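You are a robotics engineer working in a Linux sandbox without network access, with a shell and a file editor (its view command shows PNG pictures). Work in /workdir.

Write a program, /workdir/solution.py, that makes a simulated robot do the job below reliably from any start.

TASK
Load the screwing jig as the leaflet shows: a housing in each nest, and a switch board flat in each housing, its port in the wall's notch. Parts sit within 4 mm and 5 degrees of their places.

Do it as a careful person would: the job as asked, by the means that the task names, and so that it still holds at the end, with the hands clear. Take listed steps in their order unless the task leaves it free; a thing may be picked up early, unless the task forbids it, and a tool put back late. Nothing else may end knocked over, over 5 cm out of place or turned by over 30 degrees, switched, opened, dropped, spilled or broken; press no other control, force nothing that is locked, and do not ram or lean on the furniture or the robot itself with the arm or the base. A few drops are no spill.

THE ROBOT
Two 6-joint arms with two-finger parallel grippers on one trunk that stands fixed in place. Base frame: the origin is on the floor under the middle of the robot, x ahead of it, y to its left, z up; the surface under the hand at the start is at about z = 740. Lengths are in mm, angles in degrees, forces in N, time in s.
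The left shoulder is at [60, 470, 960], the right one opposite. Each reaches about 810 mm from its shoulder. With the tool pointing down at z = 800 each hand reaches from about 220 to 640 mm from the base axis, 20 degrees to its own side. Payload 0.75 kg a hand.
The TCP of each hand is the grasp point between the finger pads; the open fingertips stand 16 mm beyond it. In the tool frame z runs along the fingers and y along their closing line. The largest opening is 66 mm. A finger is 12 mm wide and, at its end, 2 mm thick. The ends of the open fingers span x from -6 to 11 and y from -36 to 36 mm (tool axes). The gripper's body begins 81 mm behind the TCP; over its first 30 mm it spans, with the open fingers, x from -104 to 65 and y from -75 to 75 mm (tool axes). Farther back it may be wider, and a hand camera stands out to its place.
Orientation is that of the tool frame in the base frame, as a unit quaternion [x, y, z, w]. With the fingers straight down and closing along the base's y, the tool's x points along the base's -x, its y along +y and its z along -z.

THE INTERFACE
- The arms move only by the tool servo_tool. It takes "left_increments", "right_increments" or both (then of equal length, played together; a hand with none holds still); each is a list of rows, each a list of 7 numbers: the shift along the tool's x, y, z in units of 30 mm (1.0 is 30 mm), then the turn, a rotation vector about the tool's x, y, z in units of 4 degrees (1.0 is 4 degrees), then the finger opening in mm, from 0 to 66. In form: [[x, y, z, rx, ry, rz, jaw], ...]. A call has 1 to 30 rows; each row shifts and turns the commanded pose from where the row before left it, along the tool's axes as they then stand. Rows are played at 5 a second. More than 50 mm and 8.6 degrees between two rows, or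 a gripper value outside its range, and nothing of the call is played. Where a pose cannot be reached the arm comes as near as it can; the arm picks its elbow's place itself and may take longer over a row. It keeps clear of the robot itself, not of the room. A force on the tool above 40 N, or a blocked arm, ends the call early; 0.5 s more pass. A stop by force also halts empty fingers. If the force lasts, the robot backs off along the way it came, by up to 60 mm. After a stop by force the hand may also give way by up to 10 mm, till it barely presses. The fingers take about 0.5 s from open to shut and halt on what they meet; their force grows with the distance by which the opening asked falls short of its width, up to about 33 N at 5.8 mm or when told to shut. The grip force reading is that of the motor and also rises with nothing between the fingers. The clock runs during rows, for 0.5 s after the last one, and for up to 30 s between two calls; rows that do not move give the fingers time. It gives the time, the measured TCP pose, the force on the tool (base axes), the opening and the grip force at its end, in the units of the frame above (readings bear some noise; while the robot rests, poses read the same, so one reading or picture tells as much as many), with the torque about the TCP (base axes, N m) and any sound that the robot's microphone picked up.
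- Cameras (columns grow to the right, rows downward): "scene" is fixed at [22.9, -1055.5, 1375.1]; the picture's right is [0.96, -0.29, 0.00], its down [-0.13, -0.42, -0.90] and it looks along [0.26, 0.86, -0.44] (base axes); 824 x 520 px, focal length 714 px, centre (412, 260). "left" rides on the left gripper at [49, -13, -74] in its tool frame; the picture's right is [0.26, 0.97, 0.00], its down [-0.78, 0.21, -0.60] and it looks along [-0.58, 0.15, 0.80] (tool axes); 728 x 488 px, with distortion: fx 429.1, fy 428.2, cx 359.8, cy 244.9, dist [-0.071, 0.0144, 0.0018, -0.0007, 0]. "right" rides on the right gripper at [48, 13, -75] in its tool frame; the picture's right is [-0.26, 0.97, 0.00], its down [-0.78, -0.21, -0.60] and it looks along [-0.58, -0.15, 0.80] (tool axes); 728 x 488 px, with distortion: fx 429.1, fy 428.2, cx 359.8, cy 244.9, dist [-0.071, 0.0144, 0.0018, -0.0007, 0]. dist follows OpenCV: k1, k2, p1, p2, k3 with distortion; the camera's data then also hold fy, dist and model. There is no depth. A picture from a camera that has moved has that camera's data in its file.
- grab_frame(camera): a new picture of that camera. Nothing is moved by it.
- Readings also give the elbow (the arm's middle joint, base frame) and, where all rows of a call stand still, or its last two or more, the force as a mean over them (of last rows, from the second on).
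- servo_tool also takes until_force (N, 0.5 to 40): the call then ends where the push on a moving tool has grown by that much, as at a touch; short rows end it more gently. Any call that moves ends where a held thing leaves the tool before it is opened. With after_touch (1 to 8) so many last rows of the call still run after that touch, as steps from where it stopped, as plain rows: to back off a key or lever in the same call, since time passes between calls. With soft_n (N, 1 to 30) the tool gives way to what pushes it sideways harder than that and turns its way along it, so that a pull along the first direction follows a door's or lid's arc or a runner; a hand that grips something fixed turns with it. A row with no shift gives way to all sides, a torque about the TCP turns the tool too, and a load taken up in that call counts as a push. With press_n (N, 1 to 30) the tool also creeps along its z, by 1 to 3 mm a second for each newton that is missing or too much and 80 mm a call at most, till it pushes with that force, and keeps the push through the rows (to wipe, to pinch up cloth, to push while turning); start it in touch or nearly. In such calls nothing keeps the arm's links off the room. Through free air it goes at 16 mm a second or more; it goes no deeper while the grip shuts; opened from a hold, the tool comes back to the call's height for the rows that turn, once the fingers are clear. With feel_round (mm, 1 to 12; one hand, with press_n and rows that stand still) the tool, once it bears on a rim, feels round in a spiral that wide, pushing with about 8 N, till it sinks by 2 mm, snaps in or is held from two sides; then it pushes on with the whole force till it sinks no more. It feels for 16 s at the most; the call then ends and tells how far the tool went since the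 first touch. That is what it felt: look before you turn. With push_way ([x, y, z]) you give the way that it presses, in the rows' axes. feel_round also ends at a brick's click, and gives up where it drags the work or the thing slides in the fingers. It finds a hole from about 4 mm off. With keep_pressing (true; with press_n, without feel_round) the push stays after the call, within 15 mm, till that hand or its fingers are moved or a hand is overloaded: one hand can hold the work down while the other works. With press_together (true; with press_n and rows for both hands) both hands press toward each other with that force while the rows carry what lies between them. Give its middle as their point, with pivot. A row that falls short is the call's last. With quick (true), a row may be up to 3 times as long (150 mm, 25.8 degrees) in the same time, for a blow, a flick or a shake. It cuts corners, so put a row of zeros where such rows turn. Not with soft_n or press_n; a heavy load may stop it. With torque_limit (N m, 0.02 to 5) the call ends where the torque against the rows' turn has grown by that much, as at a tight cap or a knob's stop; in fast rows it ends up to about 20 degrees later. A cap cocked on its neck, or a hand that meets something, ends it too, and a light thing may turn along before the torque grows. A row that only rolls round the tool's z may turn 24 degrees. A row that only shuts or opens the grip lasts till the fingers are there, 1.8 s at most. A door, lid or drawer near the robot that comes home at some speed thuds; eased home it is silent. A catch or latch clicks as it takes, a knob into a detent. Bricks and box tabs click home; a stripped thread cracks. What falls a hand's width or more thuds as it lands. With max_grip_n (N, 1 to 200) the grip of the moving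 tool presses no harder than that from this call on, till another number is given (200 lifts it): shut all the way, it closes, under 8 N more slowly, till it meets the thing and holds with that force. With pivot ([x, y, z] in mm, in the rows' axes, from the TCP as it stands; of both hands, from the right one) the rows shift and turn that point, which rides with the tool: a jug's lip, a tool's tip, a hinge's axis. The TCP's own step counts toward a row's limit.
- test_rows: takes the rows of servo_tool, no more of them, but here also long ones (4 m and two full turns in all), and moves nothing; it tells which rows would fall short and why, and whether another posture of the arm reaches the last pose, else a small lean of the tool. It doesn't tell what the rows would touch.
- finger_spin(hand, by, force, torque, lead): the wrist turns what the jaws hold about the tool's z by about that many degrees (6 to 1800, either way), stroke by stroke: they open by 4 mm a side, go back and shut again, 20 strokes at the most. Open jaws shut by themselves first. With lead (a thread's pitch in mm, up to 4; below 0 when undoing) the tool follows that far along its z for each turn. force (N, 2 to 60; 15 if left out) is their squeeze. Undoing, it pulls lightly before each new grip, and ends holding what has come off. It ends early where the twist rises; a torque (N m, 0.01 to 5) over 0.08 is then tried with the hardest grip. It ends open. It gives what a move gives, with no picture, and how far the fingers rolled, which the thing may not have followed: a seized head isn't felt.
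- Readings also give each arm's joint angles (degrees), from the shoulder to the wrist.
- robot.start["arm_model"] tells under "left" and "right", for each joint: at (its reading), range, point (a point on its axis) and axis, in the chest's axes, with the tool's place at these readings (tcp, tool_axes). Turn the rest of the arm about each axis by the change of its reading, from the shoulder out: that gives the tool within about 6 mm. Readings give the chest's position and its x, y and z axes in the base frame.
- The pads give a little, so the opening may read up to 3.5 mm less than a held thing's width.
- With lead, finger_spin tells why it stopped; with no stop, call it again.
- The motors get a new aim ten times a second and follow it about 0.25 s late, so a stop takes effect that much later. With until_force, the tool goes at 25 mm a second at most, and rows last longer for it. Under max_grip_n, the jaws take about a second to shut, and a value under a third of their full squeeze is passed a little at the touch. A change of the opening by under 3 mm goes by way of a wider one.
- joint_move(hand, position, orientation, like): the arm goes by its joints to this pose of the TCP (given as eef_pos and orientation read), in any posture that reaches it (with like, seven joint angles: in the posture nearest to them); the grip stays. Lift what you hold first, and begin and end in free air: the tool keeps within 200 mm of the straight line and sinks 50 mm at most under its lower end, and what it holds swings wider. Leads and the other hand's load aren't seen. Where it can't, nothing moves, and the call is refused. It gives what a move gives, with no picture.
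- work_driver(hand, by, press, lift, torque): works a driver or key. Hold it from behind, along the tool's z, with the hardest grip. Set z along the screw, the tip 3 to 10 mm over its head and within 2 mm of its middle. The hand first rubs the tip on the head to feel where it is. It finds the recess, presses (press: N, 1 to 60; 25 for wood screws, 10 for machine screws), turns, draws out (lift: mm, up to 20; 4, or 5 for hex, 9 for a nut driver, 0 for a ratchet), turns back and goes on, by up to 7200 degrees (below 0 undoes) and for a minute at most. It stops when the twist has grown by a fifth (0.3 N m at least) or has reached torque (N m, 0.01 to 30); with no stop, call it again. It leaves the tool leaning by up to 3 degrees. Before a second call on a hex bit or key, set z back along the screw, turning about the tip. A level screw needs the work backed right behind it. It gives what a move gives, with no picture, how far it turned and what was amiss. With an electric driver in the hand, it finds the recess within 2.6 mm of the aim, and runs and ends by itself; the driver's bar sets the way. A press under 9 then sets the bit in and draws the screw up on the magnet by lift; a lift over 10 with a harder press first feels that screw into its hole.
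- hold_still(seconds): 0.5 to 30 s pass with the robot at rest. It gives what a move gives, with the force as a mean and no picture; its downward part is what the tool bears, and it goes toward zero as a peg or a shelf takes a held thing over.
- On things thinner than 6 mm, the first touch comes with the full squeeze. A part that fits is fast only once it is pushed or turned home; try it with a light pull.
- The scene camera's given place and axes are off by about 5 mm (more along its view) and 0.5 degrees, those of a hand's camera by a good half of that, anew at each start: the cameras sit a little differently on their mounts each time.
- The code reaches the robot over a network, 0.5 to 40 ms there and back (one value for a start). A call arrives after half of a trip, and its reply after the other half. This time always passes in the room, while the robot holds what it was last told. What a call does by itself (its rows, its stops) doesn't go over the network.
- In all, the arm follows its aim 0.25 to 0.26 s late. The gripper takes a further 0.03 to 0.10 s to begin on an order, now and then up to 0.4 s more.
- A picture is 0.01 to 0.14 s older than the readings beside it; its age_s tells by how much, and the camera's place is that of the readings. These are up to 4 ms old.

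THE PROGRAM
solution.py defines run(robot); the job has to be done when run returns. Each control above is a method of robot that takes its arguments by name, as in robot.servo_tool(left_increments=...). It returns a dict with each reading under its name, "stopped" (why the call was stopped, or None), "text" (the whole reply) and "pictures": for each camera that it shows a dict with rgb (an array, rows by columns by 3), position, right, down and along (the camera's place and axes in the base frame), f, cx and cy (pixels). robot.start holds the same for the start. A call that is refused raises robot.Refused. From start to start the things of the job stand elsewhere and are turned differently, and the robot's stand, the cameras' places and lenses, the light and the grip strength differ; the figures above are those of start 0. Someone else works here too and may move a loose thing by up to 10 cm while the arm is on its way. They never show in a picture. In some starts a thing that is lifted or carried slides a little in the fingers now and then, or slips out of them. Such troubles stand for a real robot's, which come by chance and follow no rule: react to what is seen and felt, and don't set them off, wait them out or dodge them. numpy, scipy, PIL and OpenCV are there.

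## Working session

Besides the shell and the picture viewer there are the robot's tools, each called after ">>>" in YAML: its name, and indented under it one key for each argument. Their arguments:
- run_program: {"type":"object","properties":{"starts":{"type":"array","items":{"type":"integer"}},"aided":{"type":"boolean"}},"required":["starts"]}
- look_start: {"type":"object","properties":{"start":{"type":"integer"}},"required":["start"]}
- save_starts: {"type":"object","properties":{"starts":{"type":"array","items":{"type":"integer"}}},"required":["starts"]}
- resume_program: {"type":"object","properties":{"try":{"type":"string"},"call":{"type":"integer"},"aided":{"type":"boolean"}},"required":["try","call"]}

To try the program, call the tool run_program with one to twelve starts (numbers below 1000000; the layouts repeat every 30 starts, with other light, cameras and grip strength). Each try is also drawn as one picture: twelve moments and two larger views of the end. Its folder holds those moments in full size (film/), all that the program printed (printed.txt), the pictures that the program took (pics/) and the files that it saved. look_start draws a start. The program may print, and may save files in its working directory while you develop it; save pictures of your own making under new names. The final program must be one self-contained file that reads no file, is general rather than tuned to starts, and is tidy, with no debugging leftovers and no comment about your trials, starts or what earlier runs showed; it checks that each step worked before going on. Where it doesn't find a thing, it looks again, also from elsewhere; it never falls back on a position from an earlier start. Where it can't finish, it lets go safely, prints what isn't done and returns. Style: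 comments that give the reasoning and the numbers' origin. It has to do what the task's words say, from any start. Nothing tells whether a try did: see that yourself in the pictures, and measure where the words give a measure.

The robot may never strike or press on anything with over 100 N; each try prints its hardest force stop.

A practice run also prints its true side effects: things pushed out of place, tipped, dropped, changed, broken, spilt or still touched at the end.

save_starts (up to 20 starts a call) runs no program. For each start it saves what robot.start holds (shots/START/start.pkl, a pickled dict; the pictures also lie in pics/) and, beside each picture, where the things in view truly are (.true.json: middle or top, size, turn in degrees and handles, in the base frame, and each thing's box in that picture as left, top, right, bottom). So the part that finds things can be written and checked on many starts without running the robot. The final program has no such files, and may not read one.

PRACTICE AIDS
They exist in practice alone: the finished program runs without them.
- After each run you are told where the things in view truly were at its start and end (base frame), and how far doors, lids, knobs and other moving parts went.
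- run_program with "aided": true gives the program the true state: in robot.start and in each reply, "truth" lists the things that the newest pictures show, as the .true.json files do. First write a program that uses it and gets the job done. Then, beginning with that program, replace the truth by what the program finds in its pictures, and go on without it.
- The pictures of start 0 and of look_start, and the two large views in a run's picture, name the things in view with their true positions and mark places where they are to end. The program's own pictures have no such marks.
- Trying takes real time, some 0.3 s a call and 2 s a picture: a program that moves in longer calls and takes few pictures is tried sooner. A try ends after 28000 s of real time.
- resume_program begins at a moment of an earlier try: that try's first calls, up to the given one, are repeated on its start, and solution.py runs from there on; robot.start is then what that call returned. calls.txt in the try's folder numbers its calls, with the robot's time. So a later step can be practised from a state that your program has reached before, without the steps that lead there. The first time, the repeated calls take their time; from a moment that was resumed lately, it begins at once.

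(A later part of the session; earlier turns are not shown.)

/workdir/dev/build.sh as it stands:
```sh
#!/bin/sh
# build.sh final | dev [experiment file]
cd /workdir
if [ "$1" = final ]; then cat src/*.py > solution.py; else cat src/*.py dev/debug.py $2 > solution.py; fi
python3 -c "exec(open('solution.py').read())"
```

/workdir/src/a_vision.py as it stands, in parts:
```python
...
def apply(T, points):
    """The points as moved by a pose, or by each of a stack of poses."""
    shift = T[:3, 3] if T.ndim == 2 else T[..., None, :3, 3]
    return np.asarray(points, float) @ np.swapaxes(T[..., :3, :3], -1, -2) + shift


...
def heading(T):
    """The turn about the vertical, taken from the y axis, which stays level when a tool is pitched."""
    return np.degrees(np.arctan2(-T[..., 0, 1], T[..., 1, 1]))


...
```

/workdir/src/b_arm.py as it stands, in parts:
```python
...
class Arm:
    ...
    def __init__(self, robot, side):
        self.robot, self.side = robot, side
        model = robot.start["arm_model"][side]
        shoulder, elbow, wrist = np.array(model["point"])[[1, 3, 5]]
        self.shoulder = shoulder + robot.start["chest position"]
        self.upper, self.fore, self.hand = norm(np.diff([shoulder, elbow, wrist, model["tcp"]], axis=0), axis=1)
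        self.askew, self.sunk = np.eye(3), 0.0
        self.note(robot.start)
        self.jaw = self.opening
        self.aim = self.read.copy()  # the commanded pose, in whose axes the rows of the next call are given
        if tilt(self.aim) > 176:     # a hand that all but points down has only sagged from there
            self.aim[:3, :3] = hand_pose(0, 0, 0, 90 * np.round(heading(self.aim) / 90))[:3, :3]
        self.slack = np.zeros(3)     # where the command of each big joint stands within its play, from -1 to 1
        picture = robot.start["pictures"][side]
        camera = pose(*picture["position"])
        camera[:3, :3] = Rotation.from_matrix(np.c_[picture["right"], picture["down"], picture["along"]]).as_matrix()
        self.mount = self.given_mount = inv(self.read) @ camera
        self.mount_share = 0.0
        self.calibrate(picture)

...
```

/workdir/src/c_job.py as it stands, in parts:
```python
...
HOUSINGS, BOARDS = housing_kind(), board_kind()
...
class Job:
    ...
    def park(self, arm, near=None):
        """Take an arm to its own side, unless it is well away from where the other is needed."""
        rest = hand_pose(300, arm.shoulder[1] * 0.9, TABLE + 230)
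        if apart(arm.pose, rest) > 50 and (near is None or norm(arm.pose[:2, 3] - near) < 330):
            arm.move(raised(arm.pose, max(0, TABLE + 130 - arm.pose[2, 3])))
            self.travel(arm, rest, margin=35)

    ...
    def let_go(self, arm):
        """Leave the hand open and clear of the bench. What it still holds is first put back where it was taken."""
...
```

```bash
cd /workdir; head -c 28000 src/c_job.py
```

```text
# --------------------------------------------------------------------------------------------------- obstacles

STAND = Model(spacing=100.0, grain=10.0)  # the bench that the arms are mounted on, as it shows in the pictures
STAND.bulk(box(0, 195, -780, 780, 0, 92))


class Thing:
    def __init__(self, model, T):
        self.model, self.pose = model, T


class Relief:
    """The height of the bench and of the things on it, in cells of 4 mm, with each thing widened by a margin."""

    CELL, CORNER = 4.0, np.array([0.0, -800.0])

    def __init__(self, things, margin):
        heights = np.full((250, 400), TABLE, np.float32)
        for thing in [Thing(STAND, pose(z=TABLE)), *things]:
            for corners, planes in thing.model.bulks:
                corners, planes = apply(thing.pose, corners), planes @ inv(thing.pose)
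                mask = np.zeros(heights.shape, np.uint8)
                cv2.fillConvexPoly(mask, cv2.convexHull(self.cells(corners)[:, ::-1].astype(np.int32)), 1)
                cells = np.nonzero(mask)
                roof = planes[planes[:, 2] > 0.3]
                top = (-(np.transpose(cells) * self.CELL + self.CORNER) @ roof[:, :2].T - roof[:, 3]) / roof[:, 2]
                heights[cells] = np.maximum(heights[cells], top.min(1, initial=corners[:, 2].max()))
        size = 2 * round(margin / self.CELL) + 1
        self.heights = cv2.dilate(heights, cv2.getStructuringElement(cv2.MORPH_ELLIPSE, (size, size)))

    def cells(self, points):
        return np.clip(np.round((points[..., :2] - self.CORNER) / self.CELL), 0, (249, 399)).astype(int)

    def headroom(self, T, points):
        """How far the points stay above everything, for a pose or for each of a stack of poses."""
        points = apply(T, points)
        cells = self.cells(points)
        return (points[..., 2] - self.heights[cells[..., 0], cells[..., 1]]).min(-1)


def hand_points(opening, spare=0):
    """Points under the gripper: the fingers but for so much of their ends, the body as described, the camera."""
    fingers = [finger_section(z, opening, side) for z in (16, 6, -4, -20, -40, -60) for side in (-1, 1)
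               if z <= 16 - spare]
    body = [(x, y, -81) for x in np.linspace(-104, 65, 9) for y in np.linspace(-75, 75, 8)]
    return np.vstack([*fingers, body, box(35, 70, -30, 30, -62, -62)])


# ------------------------------------------------------------------------------------------------------- parts

@dataclass(eq=False)
class Kind:
    """What differs between the handling of housings and of boards."""
    name: str
    model: Model
    seat: np.ndarray       # its place, from a nest
    underside: np.ndarray  # points that have to stay clear when it is carried
    heights: tuple         # above the bench, at which it is searched for
    spacing: float         # the least distance between two of them
    width: float           # where it is gripped
    opening: float         # of the fingers that come down on it
    hovers: tuple          # the heights from which the hand looks on its way down
    grips: np.ndarray      # the tool's poses on the part
    costs: np.ndarray      # how much each of them is to be avoided


def housing_kind():
    """Gripped across the handle, behind the notch, with the fingertips as low as the handle's underside.

    A lean about the closing line adds reach. The camera looks toward the drum or, turned about, away from it.
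    """
    choices = list(itertools.product((-65, -56, -78), (0, 180), (0, 10, 20, 30, -10, -20)))
    underside = np.vstack([ring(0, 0, 0, 33, 16), ring(0, 0, 0, 18, 8), ring(0, 0, 30, 39, 4),
                           [(x, y, 26) for x in np.linspace(-128, -40, 9) for y in (-20, 0, 20)]])
    return Kind("housing", HOUSING, pose(), underside, heights=(3,), spacing=55, width=41.3, opening=60,
                hovers=(80, 25), grips=np.array([hand_pose(x, 0, 26, yaw, lean) for x, yaw, lean in choices]),
                costs=np.array([abs(x + 65) / 4 + yaw / 60 + abs(lean) / 10 for x, yaw, lean in choices]))


def board_kind():
    """Gripped by the wide socket, as the bay leaves no room for fingers at the board's edges.

    The camera looks on from the port's side, and so sees both the board and the bay. The fingertips stay 1.3 mm
    above the board. Fingers that come down a little askew turn the board into line as they shut.
    """
    choices = list(itertools.product((0, 12, -12), (0, 6, 12, 18, 26, -8, -16)))
    grips = [hand_pose(-5.9, 11.5, 1.3 + 5 * abs(np.sin(np.radians(lean))), 90 + yaw, lean) for yaw, lean in choices]
    return Kind("board", BOARD, pose(-53.36, -1.0, 33.9), box(-14, 14, -19, 16, -4, -4), heights=(10, 45),
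                spacing=27, width=9.5, opening=16, hovers=(50, 12), grips=np.array(grips),
                costs=np.array([abs(yaw) + abs(lean) / 8 for yaw, lean in choices]))


HOUSINGS, BOARDS = housing_kind(), board_kind()


def wiggle():
    """Level shifts, in a part's axes, that sweep it over its place: to and fro along x, half as often along y.

    The wrist's friction swallows about 4 mm of the 7, so the part itself moves by about 3 mm to each side.
    """
    row = np.arange(1, 31)
    swell = 7 * np.minimum(1, np.minimum(row / 7.5, (30 - row) / 10))
    return np.c_[swell * np.sin(2 * np.pi * row / 7), 0.6 * swell * np.sin(2 * np.pi * row / 15), 0 * row]


# --------------------------------------------------------------------------------------------------------- job

class Job:
    def __init__(self, robot):
        self.left, self.right = Arm(robot, "left"), Arm(robot, "right")
        self.jig = self.leaflet = None
        self.loose = {HOUSINGS: [], BOARDS: []}          # the parts that aren't in their places
        self.placed = {HOUSINGS: set(), BOARDS: set()}   # the nests in which one was seen to sit properly
        self.picked_at = None                            # the tool's pose where it took what it holds

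    def place(self, kind, k):
        return self.jig.pose @ NESTS[k] @ kind.seat

    def housings(self):
        return self.loose[HOUSINGS] + [Thing(HOUSING, self.place(HOUSINGS, k)) for k in self.placed[HOUSINGS]]

    def relief(self, margin, but=None):
        things = self.jig, self.leaflet, *self.housings(), *self.loose[BOARDS]
        return Relief([thing for thing in things if thing and thing is not but], margin)

    def all_found(self, kind):
        return len(self.loose[kind]) + len(self.placed[kind]) >= len(NESTS)

    # --- looking

    def candidates(self, shot, model, centre, radius, yaws, count=2, others=()):
        """The well-fitting poses of a part near centre, best first. False fits agree by half at the most."""
        fits = [shot.track(model, T, others=others) for T in shot.scan(model, centre, radius, yaws, count)]
        good = [f for f in fits if f.share > 0.6 and f.count > 90 and tilt(f.pose) < 40
                and abs(f.pose[2, 3] - centre[2]) < 35]
        return sorted(good, key=lambda f: -f.share)

    def refind(self, shot, model, T, radius, others=()):
        """The fit of a thing that should be within radius of T, or None."""
        fits = [shot.track(model, T, others=others)]
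        if fits[0].share < 0.72:
            fits += self.candidates(shot, model, T[:3, 3], radius, heading(T) + np.arange(-8, 9, 4), 2, others)
        return max((f for f in fits if f.share > 0.6 and f.count > 90), key=lambda f: f.share, default=None)

    def tiles(self, shot, height, near=(490, 0), radius=(300, 700)):
        """The centres of the squares of 200 mm, within radius of near, that the picture shows something of."""
        ticks = [middle + 200 * np.arange(n) - 100 * (n - 1)
                 for middle, n in zip(near, np.ceil(np.broadcast_to(radius, 2) / 100))]
        for x, y in itertools.product(*ticks):
            centre = np.array([x, y, TABLE + height])
            if shot.shows(centre + box(-70, 70, -70, 70, 0, 0)).any() or shot.shows([centre]).any():
                if norm(centre - shot.camera[:3, 3]) < 650:  # farther off, the edges merge
                    yield centre

    def level_by(self, arm, shot, T, height):
        """Level the arm and its picture by a thing seen at T; gives the thing's pose as corrected."""
        change = arm.level(T, height)
        shot.camera = change @ shot.camera
        return change @ T

    def see_jig(self, arm, shot):
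        """Find the jig, or find it again, and level the arm by it."""
        others = [(HOUSING, housing.pose) for housing in self.housings()]
        if self.jig:
            fit = self.refind(shot, JIG, self.jig.pose, 40, others)
        else:
            # One nest further on, two thirds of the jig still fit; so the best fit is taken, and only a good one.
            fits = [f for centre in self.tiles(shot, PLATE)
                    for f in self.candidates(shot, JIG, centre, 110, np.arange(-180, 180, 4), 2, others)]
            fit = max((f for f in fits if f.share > 0.72 and f.count > 500), key=lambda f: f.share, default=None)
        if fit is None or fit.spread[3:].max() > 0.5 or tilt(fit.pose) > 12:
            return False
        self.jig = Thing(JIG, self.level_by(arm, shot, fit.pose, TABLE + PLATE))
        return True

    def see_nested(self, arm, shot, k, others=()):
        """From close above a housing in its nest little of the jig shows, so the housing stands in for it."""
        fit = self.refind(shot, HOUSING, self.place(HOUSINGS, k), 30, others)
        if fit is None or fit.spread[3:].max() > 0.7 or tilt(fit.pose) > 8:
            return False
        self.jig.pose = self.level_by(arm, shot, fit.pose, TABLE + PLATE) @ inv(NESTS[k])
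        return True

    def see_leaflet(self, shot):
        fits = [f for centre in self.tiles(shot, 0)
                for f in self.candidates(shot, LEAFLET, centre, 110, np.arange(-60, 61, 4), 1) if tilt(f.pose) < 15]
        if fits:
            self.leaflet = Thing(LEAFLET, max(fits, key=lambda f: f.share).pose)

    def note_parts(self, kind, poses):
        """Bring the list of loose parts up to date with the poses that a picture shows; gives those parts."""
        seen, taken = [], [self.place(kind, k) for k in self.placed[kind]]
        for T in poses:
            if all(norm((T - other)[:3, 3]) > kind.spacing for other in taken):
                unseen = [part for part in self.loose[kind] if part not in seen]
                part = min(unseen, key=lambda part: apart(part.pose, T), default=None)
                if part is None or apart(part.pose, T) > kind.spacing:
                    part = Thing(kind.model, T)
                    self.loose[kind].append(part)
                part.pose = T
                seen.append(part)
                taken.append(T)
        return seen

    def look(self, arm, kind, *area):
        """Take a picture and find the jig and the parts of a kind in it; gives it, with the loose parts it shows."""
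        shot = arm.shoot()
        levelled = self.see_jig(arm, shot)
        others = [(HOUSING, housing.pose) for housing in self.housings() if kind is BOARDS and levelled]
        fits = [f for height in kind.heights for centre in self.tiles(shot, height, *area)
                for f in self.candidates(shot, kind.model, centre, 110, np.arange(0, 360, 6), 5, others)]
        fits += [f for f in (shot.track(kind.model, part.pose) for part in self.loose[kind]) if f.share > 0.7]
        # A drum alone fits at any turn, so enough of the handle has to show.
        fits = [f for f in fits if f.count > 140 and (kind is BOARDS or f.spread[5] < 0.5)]
        poses = [f.pose for f in sorted(fits, key=lambda f: -f.share * f.count ** 0.5)]
        if kind is HOUSINGS and poses and not levelled and tilt(poses[0]) < 8 and not self.on_jig(poses[0]):
            change = self.level_by(arm, shot, poses[0], TABLE) @ inv(poses[0])
            poses = [change @ T for T in poses]
        return shot, self.note_parts(kind, poses)

    def on_jig(self, T):
        return self.jig and (np.abs((inv(self.jig.pose) @ T)[:2, 3]) < (125, 170)).all()

    def see_held(self, arm, shot, part, held):
        """Measure anew how a part sits in the hand, as it may have slid or turned between the fingers."""
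        size, best = part.model.grain, Fit(arm.pose @ held)
        slides = sorted(itertools.product((0, -1, 1), (0, 1, -1), (0, -1, 1, -2, 2, -3, 3)), key=norm)
        for along, down, turn in slides:
            slide = pose(2 * size * along, 0, 10 + 1.5 * size * down, pitch=12 * turn / size ** 0.5) @ pose(z=-10)
            fit = shot.track(part.model, arm.pose @ slide @ held, doubt=(6, 6, 6, 8, 8, 4))
            if fit.count > 90 and fit.share > best.share:
                best = fit
            if best.share > 0.78:
                break
        part.pose = best.pose
        if best.share < 0.55:
            raise Setback("the part can't be made out in the hand")
        return inv(arm.pose) @ best.pose

    def check(self, kind, k, shot):
        """Note whether the part sits in its place, from a picture in which its place has just been measured.

        A housing has 1.5 mm of play in its nest and a board 1 mm in its bay. One that has come to rest on a post,
        a rib or the wall is at least 3 mm higher at that end.
        """
        self.placed[kind].discard(k)
        place = self.place(kind, k)
        fit = self.refind(shot, kind.model, place, 5 * kind.model.grain)
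        if fit is None:
            return
        off = inv(place) @ fit.pose
        rise = np.abs((apply(off, kind.underside) - kind.underside)[:, 2]).max()
        if rise < (3 if kind is HOUSINGS else 1.5) and norm(off[:2, 3]) < 3 and abs(heading(off)) < 3.5:
            self.placed[kind].add(k)
            self.loose[kind] = [p for p in self.loose[kind] if norm((p.pose - place)[:3, 3]) > kind.spacing]
        else:
            self.note_parts(kind, [fit.pose])

    # --- searching

    def survey(self, kind):
        """Look the bench over from 270 mm up, above the leaflet's top, until everything is found."""
        views = [(self.right, 260, -130, 10), (self.left, 260, 180, 0), (self.right, 370, -60, 10),
                 (self.left, 390, 220, 0), (self.right, 240, -10, 25), (self.left, 240, 330, 0),
                 (self.right, 300, -280, 0), (self.left, 470, 300, 0), (self.right, 430, -200, 0),
                 (self.left, 300, 90, -30), (self.right, 300, -200, 80), (self.left, 300, 350, -80),
                 (self.right, 300, -520, 80), (self.right, 300, -250, -80)]
        for arm, x, y, yaw in views:
            if kind is BOARDS and arm is self.left:
                continue
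            self.park(self.other(arm), near=(x, y))
            arm.jaw = 66
            arm.move(raised(arm.pose, max(0, TABLE + 200 - arm.pose[2, 3])), hand_pose(x, y, TABLE + 270, yaw))
            shot, _ = self.look(arm, kind)
            if not self.leaflet:
                self.see_leaflet(shot)
            if self.jig and self.leaflet and self.all_found(kind):
                return

    def seek(self, arm, kind, where):
        """Look round a spot from all sides for the parts that are missing, and then over the whole bench."""
        facing = np.degrees(np.arctan2(*(where - arm.shoulder[:2])[::-1])) / 2
        arm.jaw = 66
        for back, aside, yaw in ((70, 0, 0), (80, 0, 80), (80, 0, -80), (150, 0, 0), (0, 70, 0), (0, -70, 0),
                                 (80, 0, 150), (80, 0, -150)):
            x, y, z = apply(pose(*where, TABLE, facing + yaw), (-back, aside, 180))
            view = self.clear_of_things(arm, hand_pose(max(x, 230), y, z, facing + yaw))
            if abs(arm.bearings(view)[1]) < 165:
                self.travel(arm, view)
                self.look(arm, kind, where, 200)
                if self.all_found(kind):
                    return
        self.survey(kind)

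    # --- getting about

    def other(self, arm):
        return self.left if arm is self.right else self.right

    def park(self, arm, near=None):
        """Take an arm to its own side, unless it is well away from where the other is needed."""
        rest = hand_pose(300, arm.shoulder[1] * 0.9, TABLE + 230)
        if apart(arm.pose, rest) > 50 and (near is None or norm(arm.pose[:2, 3] - near) < 330):
            arm.move(raised(arm.pose, max(0, TABLE + 130 - arm.pose[2, 3])))
            self.travel(arm, rest, margin=35)

    def clear_of_things(self, arm, T, margin=20, room=12):
        return raised(T, max(0, room - self.relief(margin).headroom(T, hand_points(arm.jaw))))

    def travel(self, arm, goal, load=None, underside=None, margin=20.0):
        """Go to a pose over whatever is in the way, but no higher than need be: what slips shouldn't fall far.

        The straight way is weighed against detours over the open middle of the bench, with the turn made on either
        leg. The hand climbs to each obstacle at 45 degrees and stays up between obstacles.
        """
        start, room = arm.pose, 11 if load else 20
        points = hand_points(max(arm.jaw, arm.opening))
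        if load:
            points = np.r_[points, apply(inv(start) @ load.pose, underside)]
        relief = self.relief(margin, but=load)
        routes = [[start, goal]]
        for share, x, turned in itertools.product((0, 0.5, 1), (300, 360, 420), (start, goal)):
            via = turned.copy()
            via[:3, 3] = start[:3, 3] + share * (goal - start)[:3, 3]
            via[0, 3] = x
            if np.isfinite(arm.strain(via)):
                routes.append([start, via, goal])
        options = []
        for route in routes:
            way = np.vstack([[start], *(arm.between(a, b, 10, 4) for a, b in zip(route, route[1:]))])
            gone = np.r_[0, np.cumsum(norm(np.diff(way[:, :2, 3], axis=0), axis=1))]
            need = way[:, 2, 3] + room - relief.headroom(way, points)
            need[[0, -1]] = np.maximum(need[[0, -1]], way[[0, -1], 2, 3])
            need = (need - np.abs(gone - gone[:, None])).max(1)
            way[:, 2, 3] = np.minimum(np.maximum.accumulate(need), np.maximum.accumulate(need[::-1])[::-1])
            options.append((gone[-1] + 5 * way[:, 2, 3].max(), way))
        way = min(options, key=lambda option: option[0])[1]
        if not load:
            way = np.r_[way[:-1:2], way[-1:]]
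        arm.move(*way, goal, step=15 if load else 28, turn=8.2)

    def let_go(self, arm):
        """Leave the hand open and clear of the bench. What it still holds is first put back where it was taken."""
        if arm.jaw == 0 and arm.opening > 3:
            try:
                if apart(arm.pose, self.picked_at) > 15:
                    top = max(arm.pose[2, 3] + 15, self.picked_at[2, 3] + 15, TABLE + 125)
                    arm.move(*(raised(T, top - T[2, 3]) for T in (arm.pose, self.picked_at)), step=15)
                arm.move(raised(self.picked_at, 20), step=10)
                arm.move(self.picked_at, step=4, until_force=15)
            except Setback:
                pass
        if arm.jaw == 0:
            arm.grip(min(66, arm.opening + 8))
        arm.move(raised(arm.pose, max(0, TABLE + 125 - arm.pose[2, 3])), step=15)

    # --- planning

    def grip_costs(self, arm, kind, relief, T):
        """The cost of each grip on a part that stands at T (or at each of a stack of poses)."""
        tools = T[..., None, :, :] @ kind.grips
        clear = relief.headroom(tools, hand_points(kind.opening, spare=0 if kind is HOUSINGS else 20)) > 1
        return np.where(clear, kind.costs + np.maximum(arm.strain(tools), arm.strain(raised(tools, 30))), np.inf)

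    def plan(self, kind, part, k):
        """Which arm takes the part with which grip and, unless it goes to its place, where it is set down.

        Only the right arm reaches all nests. A housing that it can't bring there is first set down within its reach.
        """
        relief, tools = self.relief(4, but=part), self.place(kind, k) @ kind.grips
        at_place = np.where(np.abs(heading(tools @ inv(kind.grips[0])) - heading(self.jig.pose)) < 90,
                            self.right.strain(raised(tools, 15)), np.inf)
        direct = self.grip_costs(self.right, kind, relief, part.pose) + at_place
        if np.isfinite(direct).any():
            return self.right, kind.grips[direct.argmin()], None
        if kind is BOARDS:
            raise Setback("no grip reaches the board")
        spots = np.array([pose(x, y, TABLE, yaw) for x in range(250, 471, 20) for y in range(-100, 221, 16)
                          for yaw in range(0, 360, 20)])
        wide = self.relief(16, but=part)
        spots = spots[wide.headroom(spots, kind.underside) > -0.5]
        onward = (self.grip_costs(self.right, kind, wide, spots) + at_place).min(1)
        spots, onward = spots[np.isfinite(onward)], onward[np.isfinite(onward)]
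        roomy = self.relief(32, but=part).headroom(spots, kind.underside) > -0.5
        onward += (np.abs(wrap(heading(spots) - heading(part.pose))) / 60 + 2 * ~roomy
                   + norm(spots[:, :2, 3] - part.pose[:2, 3], axis=1) / 100)
        options = []
        for arm in (self.left, self.right):
            cost = self.grip_costs(arm, kind, relief, part.pose) + self.grip_costs(arm, kind, wide, spots)
            cost += onward[:, None]
            if np.isfinite(cost).any():
                spot, grip = np.unravel_index(cost.argmin(), cost.shape)
                options.append((cost.min(), (arm, kind.grips[grip], spots[spot])))
        if not options:
            raise Setback("no grip reaches the housing")
        return min(options, key=lambda option: option[0])[1]

    # --- the steps with one part

    def see_place(self, arm, kind, k, shot):
        return self.see_jig(arm, shot) if kind is HOUSINGS else self.see_nested(arm, shot, k)

    def sight_place(self, arm, kind, k, grip):
        """The empty hand first goes where it will have to be: a part in the hand hides much of its place."""
        for hover in (70, 20) if kind is HOUSINGS else (45,):
            view = raised(self.place(kind, k) @ grip, hover)
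            if hover > 20:
                self.travel(arm, self.clear_of_things(arm, view))
            else:
                arm.move(self.clear_of_things(arm, view, margin=4, room=6), step=15)
            shot = arm.shoot()
            if not self.see_place(arm, kind, k, shot) and hover > 20:
                self.overview(k)
                raise Setback("its place wasn't where it had been seen")
        return self.place(kind, k)

    def sight_spot(self, arm, part, grip, spot):
        """Make sure, from right above it, that the spot for setting a housing down is free."""
        self.travel(arm, self.clear_of_things(arm, raised(spot @ grip, 110)))
        self.look(arm, HOUSINGS, spot[:2, 3], 200)
        relief = self.relief(8, but=part)
        if relief.headroom(spot, HOUSINGS.underside) < -0.5 or relief.headroom(spot @ grip, hand_points(60)) < 1:
            raise Setback("the spot for setting it down isn't free")
        return spot

    def pick(self, arm, kind, part, grip):
        """Come down on the part in three looks and grip it; gives the part's pose in the hand."""
        high, low = kind.hovers
        self.travel(arm, self.clear_of_things(arm, raised(part.pose @ grip, high)))
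        expected = part.pose
        if part not in self.look(arm, kind, expected[:2, 3], 100)[1]:
            self.loose[kind].remove(part)
            if not self.all_found(kind):
                self.seek(arm, kind, expected[:2, 3])
            raise Setback("it isn't where it was")
        index = np.abs(kind.grips - grip).sum((1, 2)).argmin()
        if np.isinf(self.grip_costs(arm, kind, self.relief(0, but=part), part.pose)[index]):
            raise Setback("it lies so that another grip is needed")
        if norm(untwist(inv(expected) @ part.pose)[[0, 1, 5]]) > 12:
            self.travel(arm, raised(part.pose @ grip, high / 2 + low / 2), margin=4)
        room = (kind.opening - kind.width) / 2
        for hover in (low, 0, 0, 0):
            arm.settle(raised(part.pose @ grip, hover), level=room / 3, upright=2.5 if hover else room / 4)
            fit = self.refind(arm.shoot(), kind.model, part.pose, 4 * kind.model.grain)
            if fit is None:
                raise Setback("it was moved while the hand came down")
            part.pose = fit.pose
            off = np.abs((inv(part.pose @ grip) @ arm.pose)[:3, 3])
            if not hover and (off < (room * 0.7, room * 0.6, room * 0.4)).all():
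                break
            if arm.borne > 11:
                raise Setback("the fingers didn't get down beside it")
        self.picked_at, held = arm.pose, inv(arm.pose) @ part.pose
        arm.grip(0)
        if not kind.width - 4 < arm.opening < kind.width + 2.5:  # the pads give by up to 3.5 mm
            raise Setback("the fingers didn't shut on it properly")
        arm.move(raised(arm.pose, 10), step=5)
        return self.see_held(arm, arm.shoot(), part, held)

    def carry(self, arm, kind, part, held, goal):
        """Bring a held part to a pose, and measure there how it now sits in the hand."""
        part.pose = arm.pose @ held
        try:
            self.travel(arm, goal @ inv(held), part, kind.underside, margin=16)
        finally:
            part.pose = arm.pose @ held
        return self.see_held(arm, arm.shoot(), part, held)

    def tool_for(self, arm, part, held, goal):
        """The tool's pose that puts the held part at goal, if the hand can still take it after the part slid."""
        tool = goal @ inv(held)
        headroom = self.relief(0, but=part).headroom(tool, hand_points(arm.opening, spare=30))
        if headroom < 0 or norm(arm.wrist(arm.reading_for(tool))) > STRETCH + 8:
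            raise Setback("it has slid too far in the fingers")
        return tool

    def set_housing(self, arm, housing, held, goal):
        """Lower the housing from just above the nest's posts; their chamfers take it in from 4 mm off."""
        for _ in range(3):
            arm.settle(self.tool_for(arm, housing, held, raised(goal, 16)))
            held = self.see_held(arm, arm.shoot(), housing, held)
            if apart(housing.pose, goal) < 2 and tilt(housing.pose) < 2.5:
                break
        tool = self.tool_for(arm, housing, held, raised(goal, -2))
        arm.move(tool, step=4)
        if arm.pose[2, 3] - tool[2, 3] > 4 and self.on_jig(goal):
            arm.sway(wiggle() @ goal[:3, :3].T)
        housing.pose = arm.pose @ held
        arm.grip(HOUSINGS.opening)
        arm.move(raised(arm.pose, 20), raised(arm.pose, 70), step=15)

    def set_board(self, arm, board, held, k):
        """Land the board over the bay and work it in under a light push.

        The bay leaves half a millimetre to each side, which is less than the arm's smallest jerk. Once the gripped
        end is down between the ribs, these guide the port into its notch, even if that end is still tipped up.
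        """
        def measure():
            nonlocal held
            shot = arm.shoot()
            held = self.see_held(arm, shot, board, held)
            self.see_nested(arm, shot, k, [(BOARD, board.pose)])
            board.pose = arm.pose @ held
            return inv(self.place(BOARDS, k)) @ board.pose

        def tool(height):
            return self.tool_for(arm, board, held, raised(self.place(BOARDS, k), height))

        measure()
        for _ in range(4):
            for _ in range(3):
                arm.settle(tool(7.5), level=0.9, upright=1.5)  # the port still clears the wall, which is 4 mm high
                if norm(measure()[:2, 3]) < 1.3:
                    break
            arm.move(tool(-0.8), step=2)
            arm.sway(wiggle() @ self.jig.pose[:3, :3].T)
            off = measure()
            if apply(off, [(-13, 14, 0), (13, 14, 0)])[:, 2].max() < 1.5 and off[1, 3] > -1.8:
                break
            arm.move(raised(arm.pose, 9), step=3)
        else:
            raise Setback("it doe
```

```bash
cd /workdir; tail -c +28001 src/c_job.py; cat dev/debug.py
```

```text
sn't go into the bay")
        arm.grip(14)  # no wider, as the rear rib is close behind the finger
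        arm.move(raised(arm.pose, 16), step=3)

    def shift(self, kind, k):
        """Bring one part to its place in nest k, or at least a step nearer."""
        if not self.loose[kind]:
            self.seek(self.right, kind, apply(self.jig.pose, (0, 0 if kind is HOUSINGS else -200, 0))[:2])
        if not self.loose[kind]:
            raise Setback("none is to be found")
        # What lies on or over the jig goes first, as it may be in the way.
        part = min(self.loose[kind], key=lambda part: apart(part.pose, self.jig.pose))
        arm, grip, spot = self.plan(kind, part, k)
        self.park(self.other(arm))
        arm.jaw = kind.opening
        goal = self.sight_place(arm, kind, k, grip) if spot is None else self.sight_spot(arm, part, grip, spot)
        sighted = arm.askew, arm.sunk, self.jig.pose
        held = self.pick(arm, kind, part, grip)
        arm.askew, arm.sunk, self.jig.pose = sighted  # the arm's errors change from place to place
        held = self.carry(arm, kind, part, held, raised(goal, 24 if kind is HOUSINGS else 20))
        if kind is HOUSINGS:
            self.set_housing(arm, part, held, goal)
        else:
            self.set_board(arm, part, held, k)
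        if spot is None:
            shot = arm.shoot()
            if self.see_place(arm, kind, k, shot):
                self.check(kind, k, shot)
            else:
                self.overview(k)

    def overview(self, k):
        """Check a nest from above: the jig, the housing in it and the board in that."""
        arm = self.right
        arm.jaw = 66
        for hover, yaw in ((60, 0), (110, 0), (80, 60)):
            views = [self.place(HOUSINGS, k) @ hand_pose(-70, 0, 26 + hover, yaw, lean) for lean in (0, 10, 20)]
            self.travel(arm, self.clear_of_things(arm, min(views, key=arm.strain)))
            shot = arm.shoot()
            if self.see_jig(arm, shot):
                self.check(HOUSINGS, k, shot)
                if k not in self.placed[HOUSINGS]:
                    self.placed[BOARDS].discard(k)
                elif self.see_nested(arm, shot, k):
                    self.check(BOARDS, k, shot)
                return

    # --- the whole

    def load(self, kind, k):
        for _ in range(10):
            if k in self.placed[kind]:
                return
            try:
                self.shift(kind, k)
            except Setback as setback:
                print(f"Nest {k + 1}, {kind.name}: {setback}.")
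                for arm in (self.left, self.right):
                    self.let_go(arm)

    def work(self):
        self.survey(HOUSINGS)
        if not self.jig:
            raise Setback("the jig is not to be found")
        nests = range(len(NESTS))
        for _ in range(3):
            for k in nests:
                self.load(HOUSINGS, k)
            for k in sorted(self.placed[HOUSINGS]):
                self.load(BOARDS, k)
            for k in reversed(nests):
                self.overview(k)
            if len(self.placed[BOARDS]) == len(NESTS):
                return


def run(robot):
    job = Job(robot)
    try:
        job.work()
    except (Setback, robot.Refused) as trouble:
        print(f"Stopping: {trouble}.")
    for arm in (job.left, job.right):
        job.let_go(arm)
        job.park(arm)
    missing = [f"{kind.name} in nest {k + 1}" for kind in (HOUSINGS, BOARDS) for k in range(len(NESTS))
               if k not in job.placed[kind]]
    print("Not done (nests counted from the right): " + ", ".join(missing) if missing else "The jig is loaded.")


# ---- dev only
import pickle as _pk, time as _tm, functools as _ft
np.set_printoptions(suppress=True, linewidth=220, precision=1)
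_S = dict(n=0, call=0, shots=[], depth=0)
_NAME = {id(HOUSING): 'H', id(JIG): 'J', id(BOARD): 'B', id(LEAFLET): 'L'}
def _u(T): return np.r_[T[:3, 3], Rotation.from_matrix(T[:3, :3]).as_euler('ZYX', degrees=True)]
def _t(T): return np.r_[T[:3, 3], Rotation.from_matrix((T @ pose(pitch=180))[:3, :3]).as_euler('ZYX', degrees=True)]
def _f(v):
    if isinstance(v, np.ndarray): return str(_u(v) if v[2, 2] > 0 else _t(v)) if v.shape == (4, 4) else '' if v.size > 6 else str(v)
    if isinstance(v, Arm): return v.side
    if isinstance(v, Kind): return v.name
    if isinstance(v, Thing): return _NAME.get(id(v.model), '?') + _f(v.pose)
    if isinstance(v, Fit): return 'fit%s n%d %.2f sd%s' % (_f(v.pose), v.count, v.share, np.array2string(v.spread, precision=2) if v.spread is not None else '')
    if isinstance(v, (list, tuple)): return '(' + ', '.join(map(_f, v)) + ')'
    if isinstance(v, Shot): return 'shot%d' % v.n
    if isinstance(v, float): return '%.2f' % v
    return '' if isinstance(v, (Model, Relief)) else str(v)
def _trace(cls, name, pre=True):
    if not hasattr(cls, name): return
    fn = getattr(cls, name)
    @_ft.wraps(fn)
    def w(self, *a, **k):
        ind = ' ' * _S['depth']
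        if pre: print(ind + '>', name, *map(_f, a))
        _S['depth'] += 1
        try: r = fn(self, *a, **k)
        except Setback as e: print(ind + '!!', name, e); raise
        finally: _S['depth'] -= 1
        if r is not None or not pre: print(ind + '<', name, _f(r))
        return r
    setattr(cls, name, w)
class _Rob:
    def __init__(s, r): s.r = r; s.start = r.start; s.Refused = r.Refused
    def servo_tool(s, **k):
        r = s.r.servo_tool(**k); _S['call'] += 1; _S['last'] = r; return r
    def grab_frame(s, **k):
        r = s.r.grab_frame(**k); _S['call'] += 1; _S['pic'] = r; return r
    def __getattr__(s, n): return getattr(s.r, n)
_play = Arm.play
def _p(self, aims, **k):
    try: _play(self, aims, **k)
    finally:
        r = _S['last']; g = _S.pop('goal', None)
        print(' ' * _S['depth'] + '. c%d t%.0f %s%d' % (_S['call'], r['time'], self.side[0], len(aims)), _t(self.pose), *(() if g is None else ('err', (self.pose - g)[:3, 3])), 'r%d' % norm(self.wrist(self.read)), 'F', r[self.side + '_force'], 'w', self.opening, (r['stopped'] or '')[:90], r.get('sound') or '')
Arm.play = _p
_move = Arm.move
def _m_(self, *g, **k):
    _S['goal'] = g[-1]; return _move(self, *g, **k)
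Arm.move = _m_
_shoot = Arm.shoot
def _sh(self):
    s = _shoot(self); _S['n'] += 1; s.n = _S['n']; pic = _S['pic']['pictures'][self.side]
    s.rec = dict(n=s.n, call=_S['call'], side=self.side, pic={k: v for k, v in pic.items() if k != 'rgb'}, tool=self.pose, read=self.read.copy(), mount=self.mount, opening=self.opening, fits=[], truth=_S['pic'].get('truth'))
    cv2.imwrite('s%03d.png' % s.n, pic['rgb'][..., ::-1]); _S['shots'].append(s.rec)
    print(' ' * _S['depth'] + '# shot', s.n, 'c%d' % _S['call'], self.side, 'askew', Rotation.from_matrix(self.askew).as_rotvec(degrees=True), 'sunk %.1f' % self.sunk)
    return s
Arm.shoot = _sh
_track = Shot.track
def _tr(self, model, start, *a, **k):
    f = _track(self, model, start, *a, **k)
    if hasattr(self, 'rec') and id(model) in _NAME:
        self.rec['fits'].append((_NAME[id(model)], inv(self.camera) @ f.pose, f.count, f.share, inv(self.camera) @ start))
        if f.share > .45: print(' ' * _S['depth'] + '  ~', _NAME[id(model)], _f(f))
    return f
Shot.track = _tr
for _n in [n for n, v in vars(Job).items() if callable(v) and n not in 'place housings relief all_found candidates refind tiles on_jig grip_costs __init__ level_by other clear_of_things tool_for see_place park let_go note_parts'.split()]:
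    if not getattr(getattr(Job, _n), 'quiet', 0): _trace(Job, _n, not _n.startswith('see'))
_check = Job.check
def _c_(self, kind, k, shot):
    P = self.place(kind, k); f = self.refind(shot, kind.model, P, 5 * kind.model.grain); _check(self, kind, k, shot)
    print('CHECK', kind.name, k, k in self.placed[kind], f and (np.array2string(untwist(inv(P) @ f.pose)), round(float(f.share), 2)))
Job.check = _c_
_run = run
def run(robot):
    import sys, io, traceback
    out = sys.stdout; sys.stdout = buf = io.StringIO()
    try: (experiment if 'experiment' in globals() else _run)(_Rob(robot))
    except Exception: print(traceback.format_exc())
    finally:
        sys.stdout = out; open('log.txt', 'w').write(buf.getvalue()); _pk.dump(_S['shots'], open('shots.pkl', 'wb'))
        L = buf.getvalue().splitlines(); print('\n'.join([l[:150] for l in L if l.lstrip().startswith('!!')][-6:] + [l[:200] for l in L[-1:]]))
```

View /workdir/start0/pics/000_scene.png

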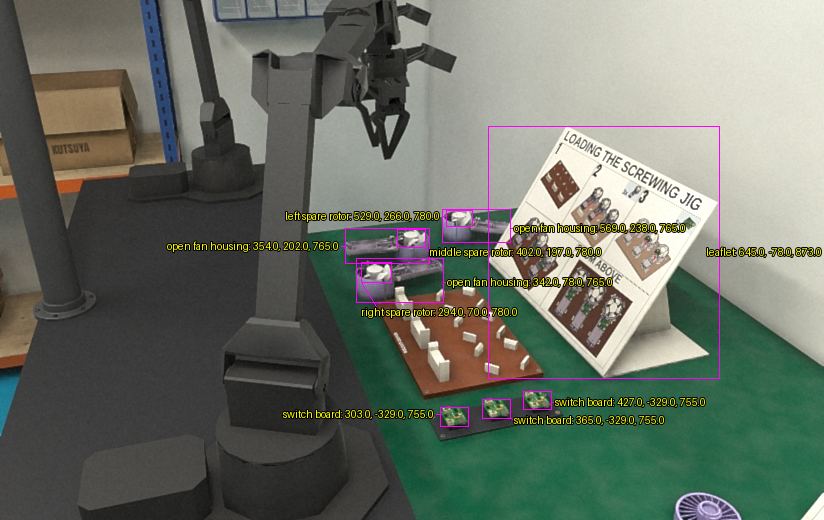

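```bash
cd /workdir; ls runs/019*/ | grep -v '^s[0-9]' ; grep 'CHECK\|!!\|> shift\|> seek' runs/019*/log.txt | cut -c1-150; cat dev/show.py; cat dev/lay.py
```

```text
calls.txt
film
film.png
log.txt
pics
printed.txt
shots.pkl
solution.py
  > shift housing 0
CHECK housing 0 True ('[-0.4  0.7 -1.5 -0.1 -0.5  0.3]', 0.87)
  > shift housing 1
CHECK housing 1 True ('[-0.5 -0.6 -1.4 -0.2 -0.5 -0.2]', 0.86)
  > shift housing 2
   !! pick it was moved while the hand came down
  !! shift it was moved while the hand came down
  > shift housing 2
   !! pick it isn't where it was
  !! shift it isn't where it was
  > shift housing 2
  > shift housing 2
CHECK housing 2 True ('[-0.4 -0.8 -1.4 -0.2 -0.5 -0.6]', 0.87)
  > shift board 0
CHECK board 0 True ('[-0.2  0.2 -0.6 -0.5  0.1 -0.1]', 0.93)
  > shift board 1
CHECK board 1 True ('[ 0.3  0.5 -0.4 -0.7  0.2 -0.3]', 0.91)
  > shift board 2
CHECK board 2 True ('[ 0.5  0.4 -0.4 -0.6  0.   0. ]', 0.91)
CHECK housing 2 True ('[-2.   0.2 -1.4 -0.2 -0.4 -0.2]', 0.81)
CHECK board 2 True ('[ 0.9 -0.1 -0.5  0.3  0.5  0.1]', 0.94)
CHECK housing 1 True ('[-1.5 -0.8 -1.3 -0.2 -0.5 -0.2]', 0.81)
CHECK board 1 True ('[ 0.9 -0.1 -1.   0.3  0.5 -0.1]', 0.94)
CHECK housing 0 True ('[-1.  -1.1 -1.5 -0.1 -0.7 -0.3]', 0.85)
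CHECK board 0 True ('[ 0.  -0.4 -0.4  0.2  0.7  0. ]', 0.88)
# show.py run ncol [-c size] [-r] shots...   overlays of the fits
from lib import *
run=glob.glob(f'/workdir/runs/{sys.argv[1]}*')[0]; nc=int(sys.argv[2]); a=sys.argv[3:]; crop=None; raw=False
if a[0]=='-c': crop=int(a[1]); a=a[2:]
if a[0]=='-r': raw=True; a=a[1:]
R={r['n']:r for r in pickle.load(open(run+'/shots.pkl','rb'))}; M=dict(H=HOUSING,J=JIG,B=BOARD,L=LEAFLET); O=[]
for n in map(int,a):
    r=R[n]; rgb=cv2.imread(run+'/s%03d.png'%n)[...,::-1]; sh=Shot({**r['pic'],'rgb':rgb},np.eye(4)); keep=sh.image.copy()
    for sd in (-1,1): sh.hide(apply(inv(r['mount']),np.vstack([finger_section(z,r['opening'],sd) for z in range(16,-65,-8)])))
    it=[(M[k],T) for k,T,c,s,_ in r['fits'] if s>.45 and not raw]
    im=paint(sh,it,crop=crop,base=rgb); cv2.putText(im,str(n),(5,20),0,.7,(255,255,255),2); O.append(im)
sheet(O,nc)
import json,glob,cv2,numpy as np
def things(s):
    T={}
    for f in glob.glob(f'/workdir/shots/{s}/pics/*.true.json'):
        for t in json.load(open(f))['things']: T[(t['name'],tuple(t['centre']))]=t
    return list(T.values())
if __name__=='__main__':
  O=[]
  for s in range(30):
    im=np.full((230,330,3),255,np.uint8)
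    P=lambda p:(int(165-p[1]/3),int(275-p[0]/3))
    def rect(c,a,x0,x1,y0,y1,col):
        a=np.radians(a);R=np.array([[np.cos(a),-np.sin(a)],[np.sin(a),np.cos(a)]])
        cv2.polylines(im,[np.array([P(np.array(c[:2])+R@q) for q in [(x0,y0),(x1,y0),(x1,y1),(x0,y1)]])],True,col,1,cv2.LINE_AA)
    cv2.line(im,P((190,500)),P((190,-500)),(0,0,0))
    for y,c in((470,(255,200,200)),(-470,(200,200,255))): cv2.circle(im,P((60,y)),596//3,c)
    B=sorted(t['centre'] for t in things(s) if t['name']=='switch board')
    for t in things(s):
        if t['name']=='switch board': rect(t['centre'],0,-14,14,-16,16,(0,150,0))
        if t['name']=='leaflet': rect(t['centre'],t['yaw'],-210,210,-96,96,(0,0,0))
        if t['name']=='open fan housing':
            a=t['yaw']+90; d=np.array(t['centre'][:2])+48.5*np.array([np.cos(np.radians(a)),np.sin(np.radians(a))])
            rect(d,a,-128,-28,-21,21,(200,0,200)); cv2.circle(im,P(d),12,(200,0,200),1,cv2.LINE_AA)
    if len(B)==3: rect(np.array(B[1][:2])+(10,200),0,-93,93,-139,139,(0,80,160))
    cv2.putText(im,str(s),(3,14),0,.5,(0,0,0)); im[:,-1]=0; im[-1]=0
    O.append(im)
  cv2.imwrite('/tmp/m0.png',np.vstack([np.hstack(O[i:i+5]) for i in range(0,30,5)]))
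```

```bash
cd /workdir; python3 - <<'E'
import re
p='src/c_job.py'; s=open(p).read()
s=s.replace("""        rise = np.abs((apply(off, kind.underside) - kind.underside)[:, 2]).max()
        if rise < (3 if kind is HOUSINGS else 1.5) and norm(off[:2, 3]) < 3 and abs(heading(off)) < 3.5:""",
"""        rise = (apply(off, kind.underside) - kind.underside)[:, 2].max()
        if -5 < rise < (2.5 if kind is HOUSINGS else 1.5) and norm(off[:2, 3]) < 3.5 and abs(heading(off)) < 4:""")
s=s.replace("""        self.picked_at = None                            # the tool's pose where it took what it holds
""","")
s=s.replace("self.picked_at","arm.picked_at")
s=s.replace("""    for arm in (job.left, job.right):
        job.let_go(arm)
        job.park(arm)
""","""    for step, arm in itertools.product((job.let_go, job.park), (job.left, job.right)):
        try:
            step(arm)
        except (Setback, robot.Refused) as trouble:
            print(f"On withdrawing: {trouble}.")
""")
open(p,'w').write(s)
p='src/b_arm.py'; s=open(p).read()
s=s.replace("""        self.jaw = self.opening
        self.aim =""","""        self.jaw = self.opening
        self.picked_at = None        # the tool's pose where it took what it holds
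        self.aim =""")
open(p,'w').write(s)
E
dev/build.sh dev
```

```text
(no output)
```

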